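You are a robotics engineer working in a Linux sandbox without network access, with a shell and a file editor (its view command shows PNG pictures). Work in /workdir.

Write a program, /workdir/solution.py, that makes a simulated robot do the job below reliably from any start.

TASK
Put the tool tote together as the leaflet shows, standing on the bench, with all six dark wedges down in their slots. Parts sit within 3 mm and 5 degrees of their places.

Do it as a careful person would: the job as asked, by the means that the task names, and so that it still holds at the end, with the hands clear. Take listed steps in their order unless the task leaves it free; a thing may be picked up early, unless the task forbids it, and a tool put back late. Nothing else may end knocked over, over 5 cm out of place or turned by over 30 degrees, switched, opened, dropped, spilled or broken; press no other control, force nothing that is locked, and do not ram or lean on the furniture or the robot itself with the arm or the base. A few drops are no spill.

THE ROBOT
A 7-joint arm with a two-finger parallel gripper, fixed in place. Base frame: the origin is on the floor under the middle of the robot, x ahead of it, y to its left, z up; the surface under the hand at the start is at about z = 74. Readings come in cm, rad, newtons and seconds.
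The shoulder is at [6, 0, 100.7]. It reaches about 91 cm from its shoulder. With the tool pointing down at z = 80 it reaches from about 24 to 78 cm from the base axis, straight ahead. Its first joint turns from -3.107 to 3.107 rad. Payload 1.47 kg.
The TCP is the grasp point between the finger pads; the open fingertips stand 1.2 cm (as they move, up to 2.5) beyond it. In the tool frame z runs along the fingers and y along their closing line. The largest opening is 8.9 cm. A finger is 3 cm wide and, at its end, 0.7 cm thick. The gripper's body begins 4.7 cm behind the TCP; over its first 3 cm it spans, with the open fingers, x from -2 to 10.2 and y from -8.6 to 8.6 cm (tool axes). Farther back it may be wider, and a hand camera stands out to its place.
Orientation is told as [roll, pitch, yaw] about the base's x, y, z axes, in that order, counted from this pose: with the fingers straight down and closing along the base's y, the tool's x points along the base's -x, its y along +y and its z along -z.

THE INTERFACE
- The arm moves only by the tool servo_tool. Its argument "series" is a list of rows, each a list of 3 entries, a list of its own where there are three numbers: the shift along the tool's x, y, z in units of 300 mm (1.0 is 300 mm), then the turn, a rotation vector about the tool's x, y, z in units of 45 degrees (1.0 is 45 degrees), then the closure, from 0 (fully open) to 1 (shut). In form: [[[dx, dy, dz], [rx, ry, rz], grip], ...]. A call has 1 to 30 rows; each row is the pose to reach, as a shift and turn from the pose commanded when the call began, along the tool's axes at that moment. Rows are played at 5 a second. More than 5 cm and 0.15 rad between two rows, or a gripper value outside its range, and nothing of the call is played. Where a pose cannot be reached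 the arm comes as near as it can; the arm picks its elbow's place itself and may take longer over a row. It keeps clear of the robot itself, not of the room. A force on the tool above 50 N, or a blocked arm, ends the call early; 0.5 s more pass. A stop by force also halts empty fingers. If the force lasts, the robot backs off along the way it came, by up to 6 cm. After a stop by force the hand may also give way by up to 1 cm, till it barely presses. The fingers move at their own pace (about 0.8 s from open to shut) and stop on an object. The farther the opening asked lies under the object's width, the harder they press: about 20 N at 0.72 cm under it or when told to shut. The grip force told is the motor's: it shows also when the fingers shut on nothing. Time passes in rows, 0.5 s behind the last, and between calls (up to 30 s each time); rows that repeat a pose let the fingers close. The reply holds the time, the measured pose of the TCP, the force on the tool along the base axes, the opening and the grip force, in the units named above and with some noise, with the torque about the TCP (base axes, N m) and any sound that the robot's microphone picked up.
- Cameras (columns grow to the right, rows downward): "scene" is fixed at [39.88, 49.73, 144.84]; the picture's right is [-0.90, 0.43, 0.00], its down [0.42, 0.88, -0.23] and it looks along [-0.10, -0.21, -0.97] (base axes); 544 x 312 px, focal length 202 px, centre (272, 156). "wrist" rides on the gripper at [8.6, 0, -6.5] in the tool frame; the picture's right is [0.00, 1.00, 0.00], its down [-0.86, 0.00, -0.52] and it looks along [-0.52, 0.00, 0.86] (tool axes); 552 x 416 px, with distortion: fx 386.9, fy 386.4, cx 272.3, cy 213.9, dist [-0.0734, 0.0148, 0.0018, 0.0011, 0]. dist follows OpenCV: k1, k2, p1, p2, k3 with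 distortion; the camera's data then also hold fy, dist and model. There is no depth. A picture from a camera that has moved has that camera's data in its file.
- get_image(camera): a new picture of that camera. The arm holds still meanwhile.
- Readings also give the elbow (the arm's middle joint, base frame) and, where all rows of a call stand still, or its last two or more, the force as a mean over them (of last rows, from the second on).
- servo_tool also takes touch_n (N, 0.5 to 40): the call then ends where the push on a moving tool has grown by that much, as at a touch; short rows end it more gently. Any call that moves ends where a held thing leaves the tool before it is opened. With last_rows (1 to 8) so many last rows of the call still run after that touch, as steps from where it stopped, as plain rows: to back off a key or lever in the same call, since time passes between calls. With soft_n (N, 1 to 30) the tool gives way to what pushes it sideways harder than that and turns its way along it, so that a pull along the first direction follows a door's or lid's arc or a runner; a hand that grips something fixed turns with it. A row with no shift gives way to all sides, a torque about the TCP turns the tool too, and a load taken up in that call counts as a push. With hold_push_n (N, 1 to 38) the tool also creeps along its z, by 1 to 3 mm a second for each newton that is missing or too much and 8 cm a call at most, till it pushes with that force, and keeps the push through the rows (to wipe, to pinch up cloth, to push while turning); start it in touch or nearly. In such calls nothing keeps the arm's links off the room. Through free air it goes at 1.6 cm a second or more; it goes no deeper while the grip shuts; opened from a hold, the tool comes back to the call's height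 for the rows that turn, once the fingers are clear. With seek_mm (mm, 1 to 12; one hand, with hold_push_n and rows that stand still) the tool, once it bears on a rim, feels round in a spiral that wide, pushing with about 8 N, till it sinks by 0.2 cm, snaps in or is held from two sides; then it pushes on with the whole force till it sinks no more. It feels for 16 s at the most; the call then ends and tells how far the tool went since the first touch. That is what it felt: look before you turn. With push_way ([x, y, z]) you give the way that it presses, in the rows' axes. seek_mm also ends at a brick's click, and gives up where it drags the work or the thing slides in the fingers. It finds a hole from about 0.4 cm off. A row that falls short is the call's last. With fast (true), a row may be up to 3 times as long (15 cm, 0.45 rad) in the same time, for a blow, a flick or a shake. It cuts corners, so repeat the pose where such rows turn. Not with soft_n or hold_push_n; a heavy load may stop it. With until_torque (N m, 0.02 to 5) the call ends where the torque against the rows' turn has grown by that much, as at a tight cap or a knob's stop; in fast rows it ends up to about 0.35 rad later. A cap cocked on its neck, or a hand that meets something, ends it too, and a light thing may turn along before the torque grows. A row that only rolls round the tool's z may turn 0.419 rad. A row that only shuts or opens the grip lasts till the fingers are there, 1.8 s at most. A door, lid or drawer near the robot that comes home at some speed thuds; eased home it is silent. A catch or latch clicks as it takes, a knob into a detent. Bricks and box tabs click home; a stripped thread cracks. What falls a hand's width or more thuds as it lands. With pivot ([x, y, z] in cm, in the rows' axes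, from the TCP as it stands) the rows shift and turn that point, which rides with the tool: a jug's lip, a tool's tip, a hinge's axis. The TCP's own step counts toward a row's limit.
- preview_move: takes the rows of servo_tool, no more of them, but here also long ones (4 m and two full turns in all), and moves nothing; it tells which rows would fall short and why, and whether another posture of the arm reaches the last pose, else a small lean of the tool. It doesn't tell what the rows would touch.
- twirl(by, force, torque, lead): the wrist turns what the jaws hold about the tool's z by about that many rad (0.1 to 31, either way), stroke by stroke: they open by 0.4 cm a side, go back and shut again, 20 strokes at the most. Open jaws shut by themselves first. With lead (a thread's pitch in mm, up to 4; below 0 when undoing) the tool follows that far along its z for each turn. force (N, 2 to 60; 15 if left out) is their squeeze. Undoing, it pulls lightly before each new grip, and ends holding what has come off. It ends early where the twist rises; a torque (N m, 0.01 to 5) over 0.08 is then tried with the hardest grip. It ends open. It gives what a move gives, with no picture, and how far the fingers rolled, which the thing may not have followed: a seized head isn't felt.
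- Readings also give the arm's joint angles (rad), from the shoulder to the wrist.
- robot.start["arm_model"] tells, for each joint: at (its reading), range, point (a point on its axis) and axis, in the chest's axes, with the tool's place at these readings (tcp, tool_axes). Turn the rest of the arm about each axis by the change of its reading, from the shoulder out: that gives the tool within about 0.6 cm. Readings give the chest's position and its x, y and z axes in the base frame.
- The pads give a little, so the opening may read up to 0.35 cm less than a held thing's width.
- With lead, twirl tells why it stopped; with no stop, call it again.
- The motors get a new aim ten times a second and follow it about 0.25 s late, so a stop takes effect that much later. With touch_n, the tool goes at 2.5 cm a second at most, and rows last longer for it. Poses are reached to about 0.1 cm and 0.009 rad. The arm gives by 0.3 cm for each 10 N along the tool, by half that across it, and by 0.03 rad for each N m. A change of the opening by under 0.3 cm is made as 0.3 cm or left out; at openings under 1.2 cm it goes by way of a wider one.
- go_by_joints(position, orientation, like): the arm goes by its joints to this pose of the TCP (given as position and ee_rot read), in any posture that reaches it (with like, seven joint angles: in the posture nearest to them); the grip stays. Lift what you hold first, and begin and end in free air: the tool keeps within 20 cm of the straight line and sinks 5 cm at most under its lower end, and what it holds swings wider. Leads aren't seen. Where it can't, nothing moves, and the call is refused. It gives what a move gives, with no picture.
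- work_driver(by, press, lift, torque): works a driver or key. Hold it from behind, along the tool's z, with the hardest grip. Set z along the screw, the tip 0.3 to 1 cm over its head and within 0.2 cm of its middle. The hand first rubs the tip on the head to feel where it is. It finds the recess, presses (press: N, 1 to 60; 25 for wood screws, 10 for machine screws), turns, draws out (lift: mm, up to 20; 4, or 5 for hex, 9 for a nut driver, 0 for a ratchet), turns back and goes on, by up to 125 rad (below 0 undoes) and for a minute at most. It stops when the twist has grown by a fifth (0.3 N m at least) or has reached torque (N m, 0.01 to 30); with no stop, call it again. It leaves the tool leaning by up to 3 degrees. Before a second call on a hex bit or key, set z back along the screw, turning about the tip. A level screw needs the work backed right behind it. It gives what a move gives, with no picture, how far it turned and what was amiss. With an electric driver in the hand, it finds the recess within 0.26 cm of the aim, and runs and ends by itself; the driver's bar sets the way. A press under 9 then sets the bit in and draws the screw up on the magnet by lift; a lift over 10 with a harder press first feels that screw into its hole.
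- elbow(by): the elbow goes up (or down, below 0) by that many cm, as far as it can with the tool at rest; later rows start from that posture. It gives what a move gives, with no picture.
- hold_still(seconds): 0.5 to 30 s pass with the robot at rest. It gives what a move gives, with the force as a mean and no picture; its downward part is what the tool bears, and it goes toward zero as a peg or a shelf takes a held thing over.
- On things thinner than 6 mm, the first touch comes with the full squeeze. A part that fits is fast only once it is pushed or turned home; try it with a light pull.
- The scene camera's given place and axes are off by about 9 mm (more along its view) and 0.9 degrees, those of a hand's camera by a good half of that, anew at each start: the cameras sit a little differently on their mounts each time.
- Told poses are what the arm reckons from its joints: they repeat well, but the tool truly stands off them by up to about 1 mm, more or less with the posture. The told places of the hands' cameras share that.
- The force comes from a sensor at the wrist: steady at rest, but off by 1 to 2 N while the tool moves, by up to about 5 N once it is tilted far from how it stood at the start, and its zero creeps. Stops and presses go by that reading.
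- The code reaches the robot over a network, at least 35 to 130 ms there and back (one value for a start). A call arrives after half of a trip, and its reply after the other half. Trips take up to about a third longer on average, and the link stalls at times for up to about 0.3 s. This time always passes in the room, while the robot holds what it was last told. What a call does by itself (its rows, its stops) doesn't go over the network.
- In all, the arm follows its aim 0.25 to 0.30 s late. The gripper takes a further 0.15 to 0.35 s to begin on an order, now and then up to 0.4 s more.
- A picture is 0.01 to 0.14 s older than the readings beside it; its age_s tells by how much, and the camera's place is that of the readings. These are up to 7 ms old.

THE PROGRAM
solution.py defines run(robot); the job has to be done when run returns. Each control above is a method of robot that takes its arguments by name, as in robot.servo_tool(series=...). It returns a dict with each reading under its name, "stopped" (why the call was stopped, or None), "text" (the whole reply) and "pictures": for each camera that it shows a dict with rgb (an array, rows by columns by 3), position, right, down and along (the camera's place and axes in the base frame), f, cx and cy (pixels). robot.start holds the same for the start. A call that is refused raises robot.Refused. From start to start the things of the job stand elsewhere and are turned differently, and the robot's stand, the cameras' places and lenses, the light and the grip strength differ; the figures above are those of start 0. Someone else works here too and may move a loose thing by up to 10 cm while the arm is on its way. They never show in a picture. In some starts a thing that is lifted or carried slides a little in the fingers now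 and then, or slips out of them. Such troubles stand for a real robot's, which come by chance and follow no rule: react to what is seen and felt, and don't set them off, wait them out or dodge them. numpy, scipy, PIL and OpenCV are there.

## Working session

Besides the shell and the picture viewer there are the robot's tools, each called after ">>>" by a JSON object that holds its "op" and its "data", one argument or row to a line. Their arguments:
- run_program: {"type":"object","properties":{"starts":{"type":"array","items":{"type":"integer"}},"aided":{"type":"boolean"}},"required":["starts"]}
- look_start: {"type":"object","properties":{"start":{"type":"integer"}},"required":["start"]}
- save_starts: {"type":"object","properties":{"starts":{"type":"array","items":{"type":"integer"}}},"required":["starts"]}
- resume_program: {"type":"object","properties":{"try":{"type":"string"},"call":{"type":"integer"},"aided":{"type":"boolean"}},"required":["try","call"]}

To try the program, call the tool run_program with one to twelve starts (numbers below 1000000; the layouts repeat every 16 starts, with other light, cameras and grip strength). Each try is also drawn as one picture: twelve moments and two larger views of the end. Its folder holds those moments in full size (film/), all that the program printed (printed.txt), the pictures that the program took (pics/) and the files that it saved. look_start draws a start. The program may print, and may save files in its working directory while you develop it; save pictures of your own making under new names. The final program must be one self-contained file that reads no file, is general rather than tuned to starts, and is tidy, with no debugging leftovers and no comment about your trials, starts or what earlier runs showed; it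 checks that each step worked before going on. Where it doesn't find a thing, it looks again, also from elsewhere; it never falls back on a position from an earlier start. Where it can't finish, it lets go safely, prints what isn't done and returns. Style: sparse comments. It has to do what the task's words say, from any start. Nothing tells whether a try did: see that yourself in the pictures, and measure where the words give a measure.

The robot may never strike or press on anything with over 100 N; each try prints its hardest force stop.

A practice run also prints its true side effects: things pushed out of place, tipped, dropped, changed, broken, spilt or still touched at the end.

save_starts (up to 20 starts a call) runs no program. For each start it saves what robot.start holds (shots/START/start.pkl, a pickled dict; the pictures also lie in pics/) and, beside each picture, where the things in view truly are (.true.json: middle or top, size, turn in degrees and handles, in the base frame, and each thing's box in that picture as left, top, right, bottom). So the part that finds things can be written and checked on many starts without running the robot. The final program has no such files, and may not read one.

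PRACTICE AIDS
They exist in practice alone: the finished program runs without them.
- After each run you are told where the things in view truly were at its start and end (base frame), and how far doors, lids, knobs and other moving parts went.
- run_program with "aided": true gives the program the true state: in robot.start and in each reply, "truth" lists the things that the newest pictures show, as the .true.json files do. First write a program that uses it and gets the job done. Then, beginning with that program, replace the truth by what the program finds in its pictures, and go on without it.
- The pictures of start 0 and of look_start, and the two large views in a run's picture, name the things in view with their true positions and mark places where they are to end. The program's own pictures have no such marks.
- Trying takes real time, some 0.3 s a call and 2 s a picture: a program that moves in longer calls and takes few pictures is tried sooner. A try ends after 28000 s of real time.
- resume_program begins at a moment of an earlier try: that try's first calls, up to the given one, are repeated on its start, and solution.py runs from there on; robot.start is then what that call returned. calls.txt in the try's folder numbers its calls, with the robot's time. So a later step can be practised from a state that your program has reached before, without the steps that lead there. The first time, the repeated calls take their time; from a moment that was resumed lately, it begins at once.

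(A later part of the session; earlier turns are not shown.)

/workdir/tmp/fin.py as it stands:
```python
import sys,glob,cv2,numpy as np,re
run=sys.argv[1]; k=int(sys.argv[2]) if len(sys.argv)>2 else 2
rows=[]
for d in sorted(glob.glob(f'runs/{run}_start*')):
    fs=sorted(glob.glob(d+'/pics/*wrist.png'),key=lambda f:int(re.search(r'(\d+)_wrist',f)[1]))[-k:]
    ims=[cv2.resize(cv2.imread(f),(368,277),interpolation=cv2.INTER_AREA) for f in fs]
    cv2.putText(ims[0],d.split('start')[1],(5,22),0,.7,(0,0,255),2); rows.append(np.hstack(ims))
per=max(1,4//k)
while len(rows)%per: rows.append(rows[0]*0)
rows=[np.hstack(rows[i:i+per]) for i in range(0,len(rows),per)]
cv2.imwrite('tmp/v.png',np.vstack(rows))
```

```bash
cd /workdir
cat > tmp/t21.py <<'E'
import numpy as np
D={371:([51.3,37.0,141],[(42.9,43.9),(59.6,30.2)],[(47.7,32.7),(55.1,41.3)],[(48.7,39.1),(54.0,34.8)],[(51.3,37.0)],[(43.6,46.7),(40.3,42.7)],[(41.9,44.7)]),
372:([43.7,38.8,-65],[(39.1,48.6)],[(48.8,41.4),(38.6,36.6)],[(42.3,42.1),(45.1,35.9)],[(43.7,38.8)],[(41.0,50.9)],[(38.6,49.8)]),
373:([45.8,29.0,-45],[(38.1,36.6),(53.5,21.4)],[(41.8,25.1),(49.6,33.1)],[(43.3,31.5),(48.1,26.7)],[(45.8,29.0)],[(39.0,39.4)],[(37.2,37.5),(54.4,20.4)]),
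374:([46.9,5.6,-91],[(47.1,16.4),(46.7,-5.2)],[(52.5,5.6),(41.3,5.7)],[(46.9,2.3),(47.0,9.1)],[(46.9,5.6)],[(49.7,17.7),(44.5,17.8)],[(47.1,17.7),(46.7,-6.5)]),
375:([49.2,42.2,-49],[(42.1,50.2),(56.3,34.1)],[(53.4,45.9),(45.0,38.5)],[(47.0,44.7),(51.5,39.7)],[(49.2,42.1)],[(39.3,49.6),(43.2,53.0)],[(41.2,51.2),(57.2,33.0)]),
376:([51.5,40.8,126],[(45.2,49.6)],[(56.0,44.3),(46.9,37.6)],[(49.4,43.7),(53.5,38.2)],[(51.6,40.8)],[(42.3,49.1)],[(44.5,50.6)]),
377:([52.8,-9.5,105],[(49.9,0.9),(55.7,-20.0)],[(47.3,-10.9),(58.2,-7.9)],[(51.9,-6.1),(53.7,-12.7)],[(52.8,-9.5)],[(58.6,-20.5),(53.6,-21.9)],[(56.0,-21.2),(49.6,2.2)]),
378:([39.8,39.7,-37],[(31.1,46.1),(48.4,33.2)],[(43.0,44.3),(36.3,35.2)],[(37.0,41.8),(42.4,37.7)],[(39.7,39.6)],[(28.5,44.8),(31.6,49.0)],[(49.4,32.4),(30.0,46.9)]),
379:([31.0,36.4,-49],[(23.9,44.6),(38.1,28.2)],[(26.6,32.8),(35.1,40.2)],[(28.7,39.1),(33.1,33.9)],[(31.0,36.4)],[(21.1,43.9),(25.0,47.3)],[(23.0,45.5),(38.9,27.2)]),
380:([44.6,37.4,124],[(38.5,46.4),(50.7,28.4)],[(49.2,40.7),(39.9,34.4)],[(42.6,40.3),(46.5,34.7)],[(44.6,37.4)],[(35.7,46.0)],[(37.9,47.5)]),
381:([46.9,32.5,134],[(39.3,40.2),(54.4,24.7)],[(42.7,28.7),(50.8,36.5)],[(44.4,35.0),(49.2,30.2)],[(46.9,32.5)],[(36.6,39.4),(40.3,43.0)],[(38.4,41.1)]),
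382:([46.4,26.9,136],[(38.6,34.4),(54.2,19.4)],[(50.2,31.1),(42.5,22.9)],[(43.9,29.3),(48.8,24.6)],[(46.3,27.0)],[(35.9,33.4),(39.4,37.2)],[(37.6,35.3)])}
nom=[(10.7,0),(0,5.6),(3.4,0),(0,0),(12.085,2.6),(12.085,0)]; names='end side div bar low top'.split()
for k,(b,*g) in D.items():
    a=np.radians(b[2]); R=np.array([[np.cos(a),np.sin(a)],[-np.sin(a),np.cos(a)]]); out=[]
    for n,m,ps in zip(names,nom,g):
        o=[R@(np.array(p)-b[:2]) for p in ps]; o=[x-np.sign(x)*m for x in o]
        out.append(n+' '+' '.join('%+.1f,%+.1f'%tuple(10*x) for x in o))
    print(k,' | '.join(out))
E
python3 tmp/t21.py; python3 tmp/fin.py 056 2
```

```text
371 end +1.7,-0.8 -0.3,+0.6 | side +0.9,+0.1 -2.5,-1.3 | div -0.6,+0.0 -0.8,+0.1 | bar +0.0,+0.0 | low +0.0,-0.9 +0.5,-1.1 | top +0.7,-0.7
372 end -1.3,-0.3 | side -2.0,+1.2 -1.6,+0.5 | div -1.8,+1.3 -1.8,+0.4 | bar +0.0,+0.0 | low -0.2,+0.7 | top -0.4,+0.3
373 end -1.2,-0.7 +1.2,+0.7 | side -0.7,+0.1 -2.1,-0.1 | div -1.4,+0.0 -1.5,+0.0 | bar +0.0,+0.0 | low -0.8,-0.5 | top -0.1,-0.7 +0.8,-0.0
374 end -1.0,+0.1 +1.0,-0.1 | side -1.0,-0.0 -0.0,-0.0 | div -1.0,+0.6 -1.0,+0.4 | bar +0.0,+0.0 | low -0.6,-0.1 -0.7,-0.1 | top -0.2,-0.1 +0.2,+0.1
375 end +0.0,-1.1 +0.7,+0.4 | side -0.4,-0.0 +0.4,+0.0 | div +0.7,-0.2 -0.0,+1.0 | bar +0.8,-0.7 | low +0.1,-0.2 -0.0,-0.4 | top +0.4,-1.3 +1.1,+0.0
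376 end +1.2,-0.8 | side +1.9,-1.0 +1.1,+0.0 | div +1.8,-0.1 +1.2,-0.9 | bar -0.6,-0.8 | low +0.4,-0.4 | top -0.4,-1.0
377 end +1.0,+1.1 -1.9,-0.8 | side +0.7,+0.7 +1.5,-0.3 | div +1.2,-0.1 +0.8,-0.4 | bar +0.0,+0.0 | low -0.4,-1.6 -1.0,-1.6 | top -0.4,-0.6 +0.4,+0.6
378 end -1.0,-1.2 +0.8,-0.2 | side -2.1,-0.0 -0.9,-1.0 | div -1.0,-0.1 -1.2,-0.3 | bar -0.2,-1.4 | low -0.1,-1.3 -0.6,-1.1 | top -0.2,-0.5 -0.7,-1.5
379 end -1.5,+0.2 +1.5,-0.2 | side -1.7,-0.8 -1.8,-0.1 | div -1.5,+0.4 -1.4,-0.6 | bar +0.0,+0.0 | low -0.7,+0.5 -0.8,+0.2 | top -0.3,-0.7 +0.4,-0.7
380 end +1.7,+0.2 -1.7,-0.2 | side +1.6,-0.6 +1.4,-0.3 | div +1.2,+0.4 +1.0,-0.7 | bar +0.0,+0.0 | low +0.2,-0.3 | top +0.3,-0.9
381 end +1.2,+1.2 -1.2,+0.2 | side +1.8,+0.6 +1.7,+0.2 | div +1.3,+0.6 +1.5,-0.6 | bar +0.0,+0.0 | low +0.3,+0.2 +0.5,+0.5 | top +0.1,+1.4
382 end +1.2,+0.2 -1.2,-0.2 | side +1.8,-0.6 +0.3,-0.1 | div +0.7,+0.1 +0.8,-0.1 | bar +1.4,-0.0 | low -0.2,+0.2 +1.1,+0.5 | top +0.8,+0.7
```

View /workdir/tmp/v.png

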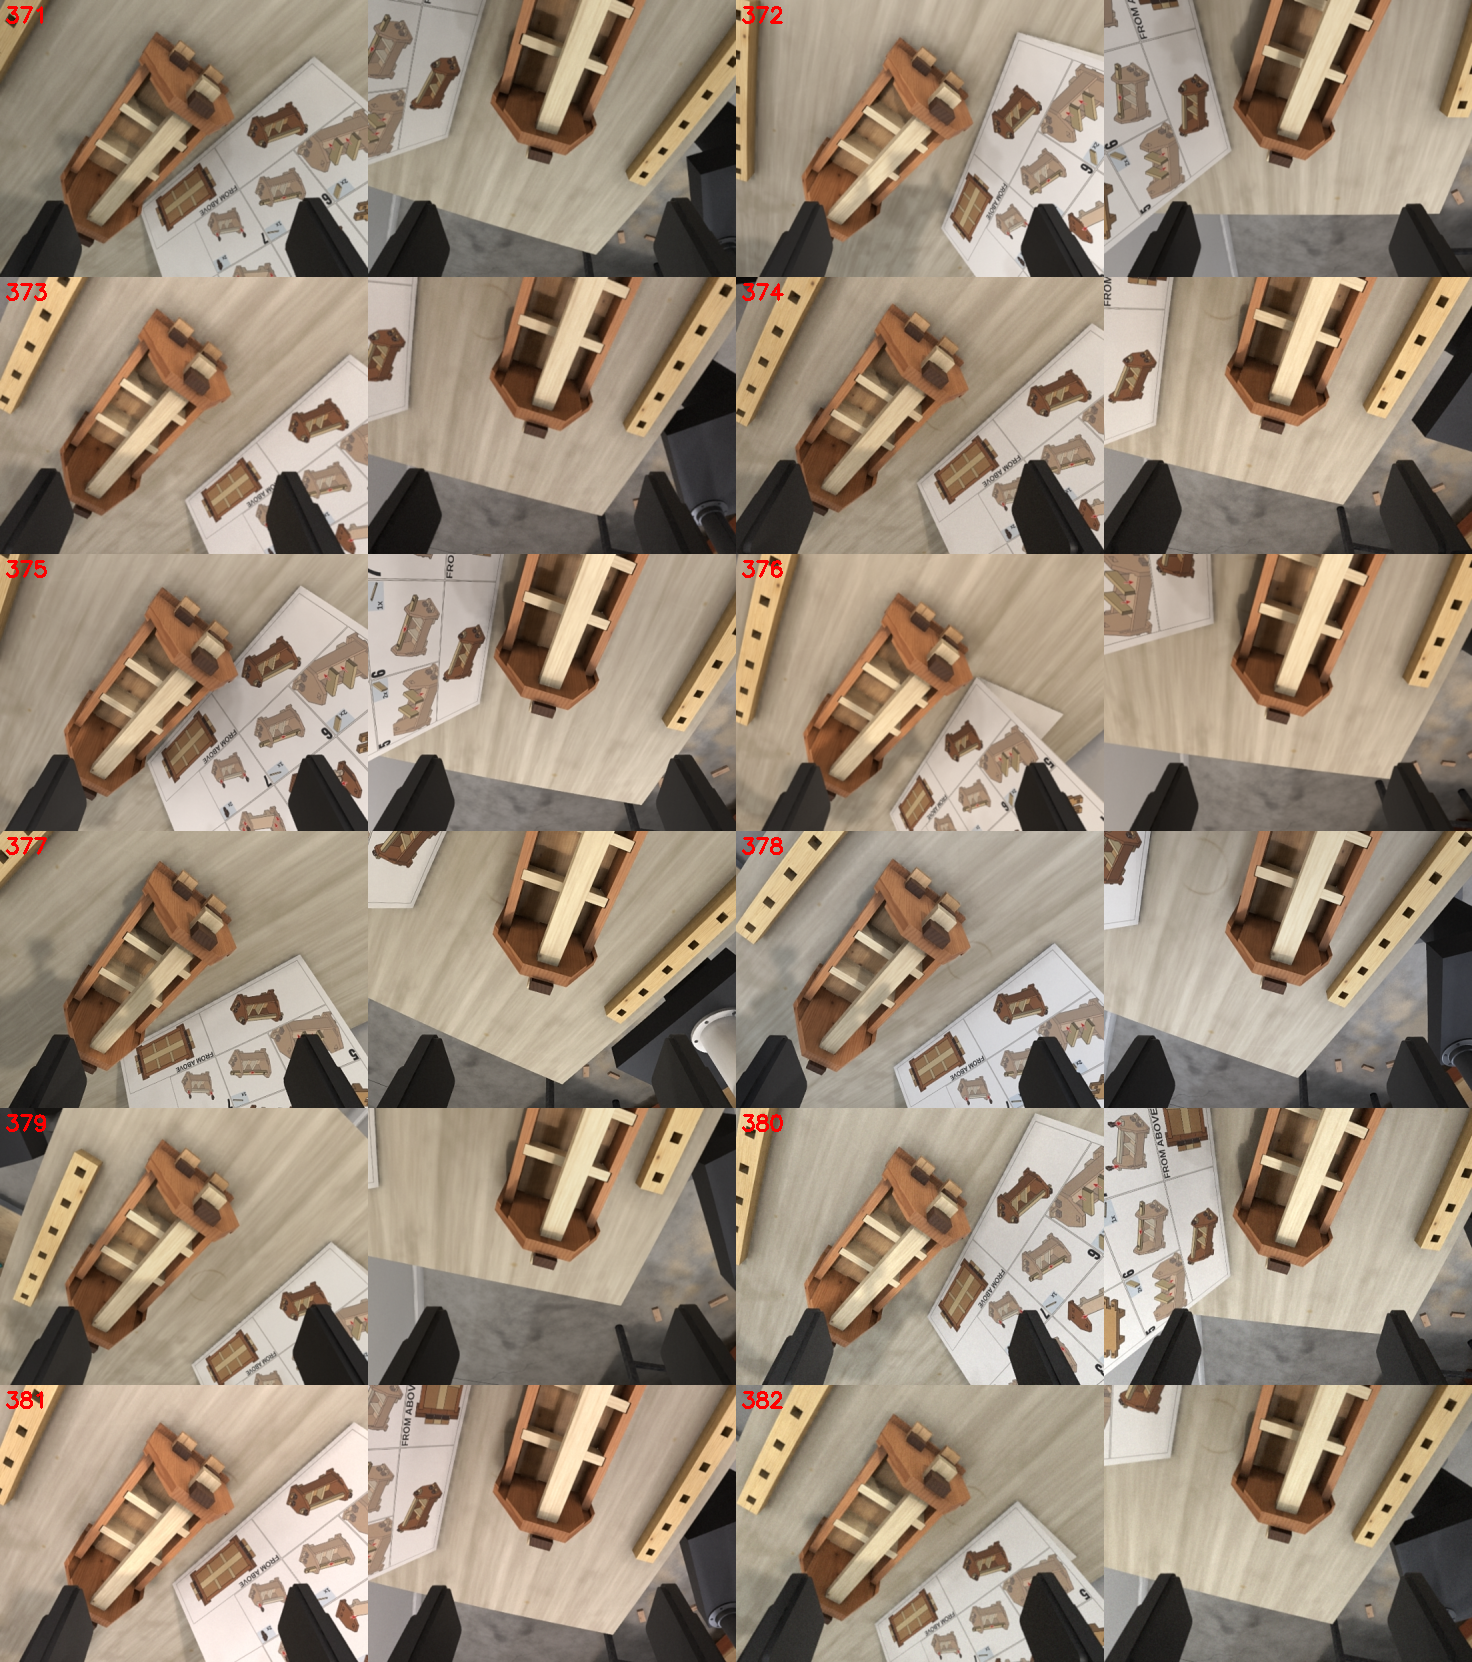

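```bash
cd /workdir; cat > tmp/fin2.py <<'E'
import glob,os,cv2,numpy as np
rows=[]
for d in sorted(glob.glob('/workdir/runs/056_*')):
    fs=sorted(glob.glob(d+'/pics/*wrist*.png'),key=lambda f:int(os.path.basename(f).split('_')[0]))[-4:]
    ims=[cv2.resize(cv2.imread(f)[0:250,130:430],None,fx=1.25,fy=1.25,interpolation=cv2.INTER_CUBIC) for f in (fs[0],fs[2])]
    im=np.hstack(ims); cv2.putText(im,d[-3:],(4,22),0,0.8,(0,0,255),2); rows.append(im)
cv2.imwrite('/workdir/tmp/v.png',np.vstack([np.hstack(rows[i:i+2]) for i in range(0,12,2)]))
E
python3 tmp/fin2.py; cmp solution.py tmp/solution_056.py && cmp solution.py runs/056_start371/solution.py && echo same; grep -n "open(\|pickle\|import \|truth\|print(" solution.py; wc -l solution.py; head -12 solution.py; grep -n "#" solution.py | grep -v "# ----" | cut -c1-170
```

```text
same
5:import collections
6:import contextlib
7:import functools
8:import itertools
10:import cv2
11:import numpy as np
12:from scipy.sparse import coo_matrix, csgraph
13:from scipy.spatial import ConvexHull
14:from scipy.spatial.transform import Rotation
15:from scipy.special import ndtr
2599:                print(f'Trying again: {trouble}.')
2616:            print(f'Stopped: {trouble}.')
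2618:    print('Not in place: ' + ', '.join(missing) if missing else 'The tote is assembled.')
2618 solution.py
"""Assembles the tool tote: ends, four wedges, sides, dividers, handle bar, two wedges.

Lengths are in cm and angles in rad. A pose is a 4x4 matrix in the base frame.
"""
import collections
import contextlib
import functools
import itertools

import cv2
import numpy as np
from scipy.sparse import coo_matrix, csgraph
202:        self.range = 11 / ((np.arange(len(rows)) * 0.618) % 1 + 0.01)  # from afar fewer points will do
252:    stops = ()  # the spots where it has been set down
274:# Mean and spread of log(R/G), log(G/B) and log(G), counted from the bench's colour: in light, shade and glare.
288:# How far things may be from where they are thought to be: three shifts and three turns.
370:            self.shares['paper'] = cv2.morphologyEx(  # the drawings on it count as paper
436:        if span > 6:  # from afar only the outline can be told from other edges
448:        shaded = outward[:, 2] < -0.4  # lower edges merge with the shadow
674:    for stand in (other.T[:2] for other in others if other.shape is STAND):  # the bench ends just before it
866:# For each shape: the axis that the jaws close along, the width there, spots for the pads to cover,
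867:# and whether a corner of the pads may have to do, as on things that lie flat.
964:        self.dice, self.unrest = np.random.default_rng(0), 0.0  # unrest grows while things go wrong
1187:# Spots to look at (ahead of the bottom and to its left), with the view's azimuth and slant.
1204:PAD_RADIUS = 2.1  # how far out the pads' friction acts against a turn
1492:        for _ in range(3):  # in the shade colours mislead, so doubtful fits are also sought by their edges alone
1691:        good &= self.beyond_fence(poses[:, :3, 3] - 55 * poses[:, :3, 2]) < 4  # the elbow swings the way the hand leans
1741:        variety = self.unrest * self.dice.random(len(poses))  # so that a plan that fails is not made again and again
1772:            costs -= homes[:, :3, 0] @ way  # better with the tote in view
2034:# Offsets to try in turn where a part does not enter: the way it can slide in the fingers, and square to that.
2099:        if thing.shape is SIDE and self.fallen and abs(T[2, 2]) > 0.9:  # which face has the grooves shows best now
2134:            offset -= 0.02 * self.bottom.T[:3, :3] @ seat.aside  # the groove's inner wall guides it, the outer does not
2184:            if seat.shape is END:  # it stands on the bench, whatever height the picture suggests
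2340:        if shape is HANDLE:  # in one hole only, it hangs tip down or tail down
2351:        if seat.rise and fit.score > 0.5:  # a board's long edges fit as well a little higher
2363:            for key in (key for key in self.steps[5] if key.thing):  # a wedge in the bar goes with it
2369:        if seat.way[2]:  # it cannot sink too far, and the hand tells its height better than a picture
2530:            if shape is WEDGE and left > 1.2:  # it stands on its tip, and is better put in afresh
```

View /workdir/tmp/v.png

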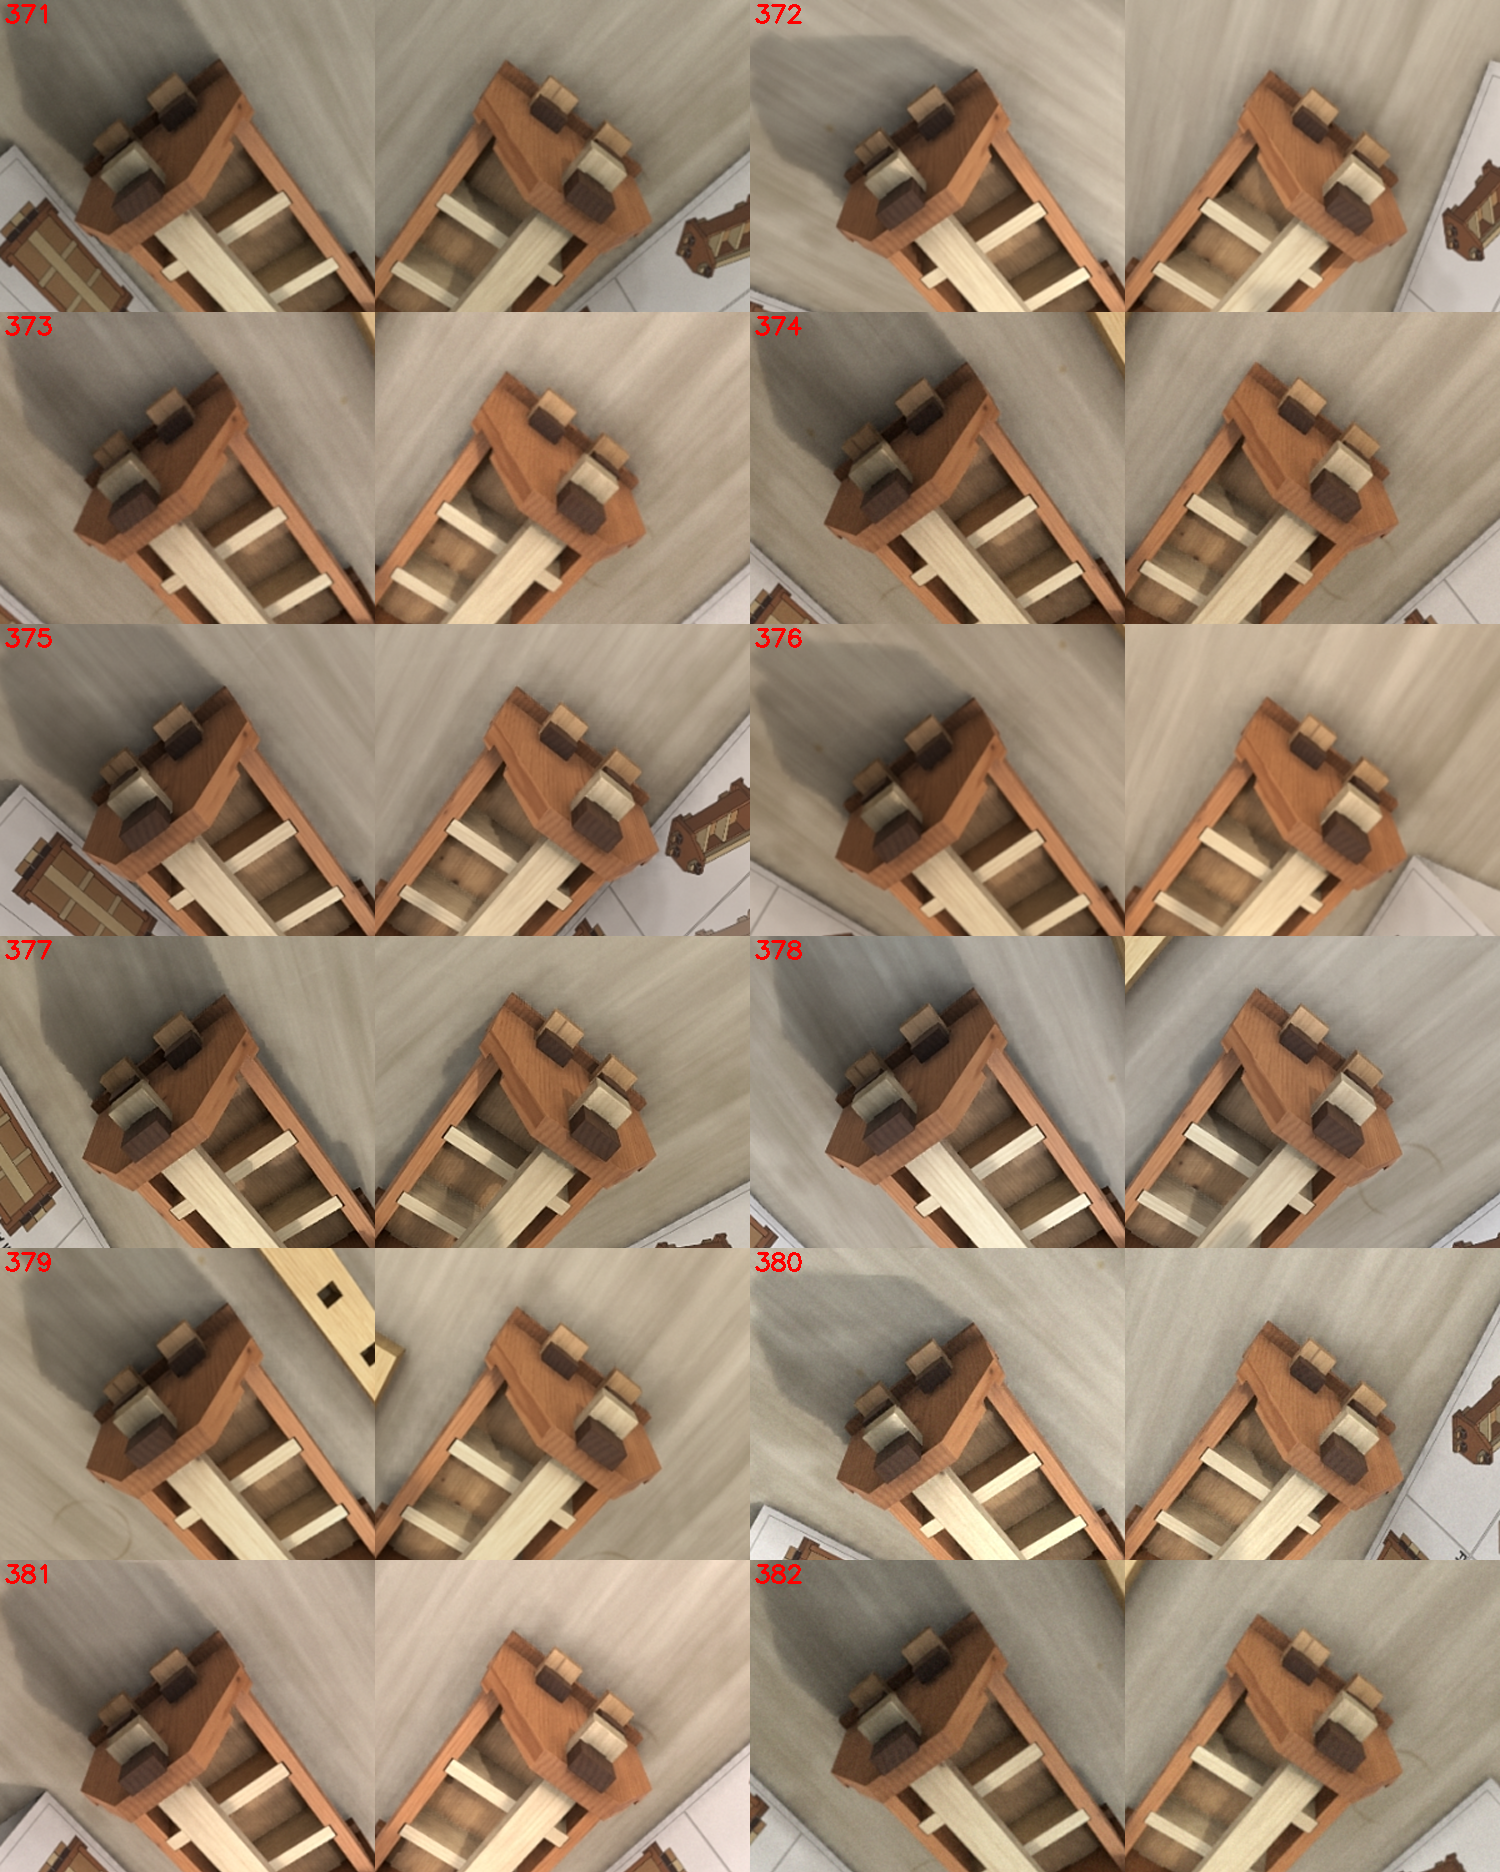

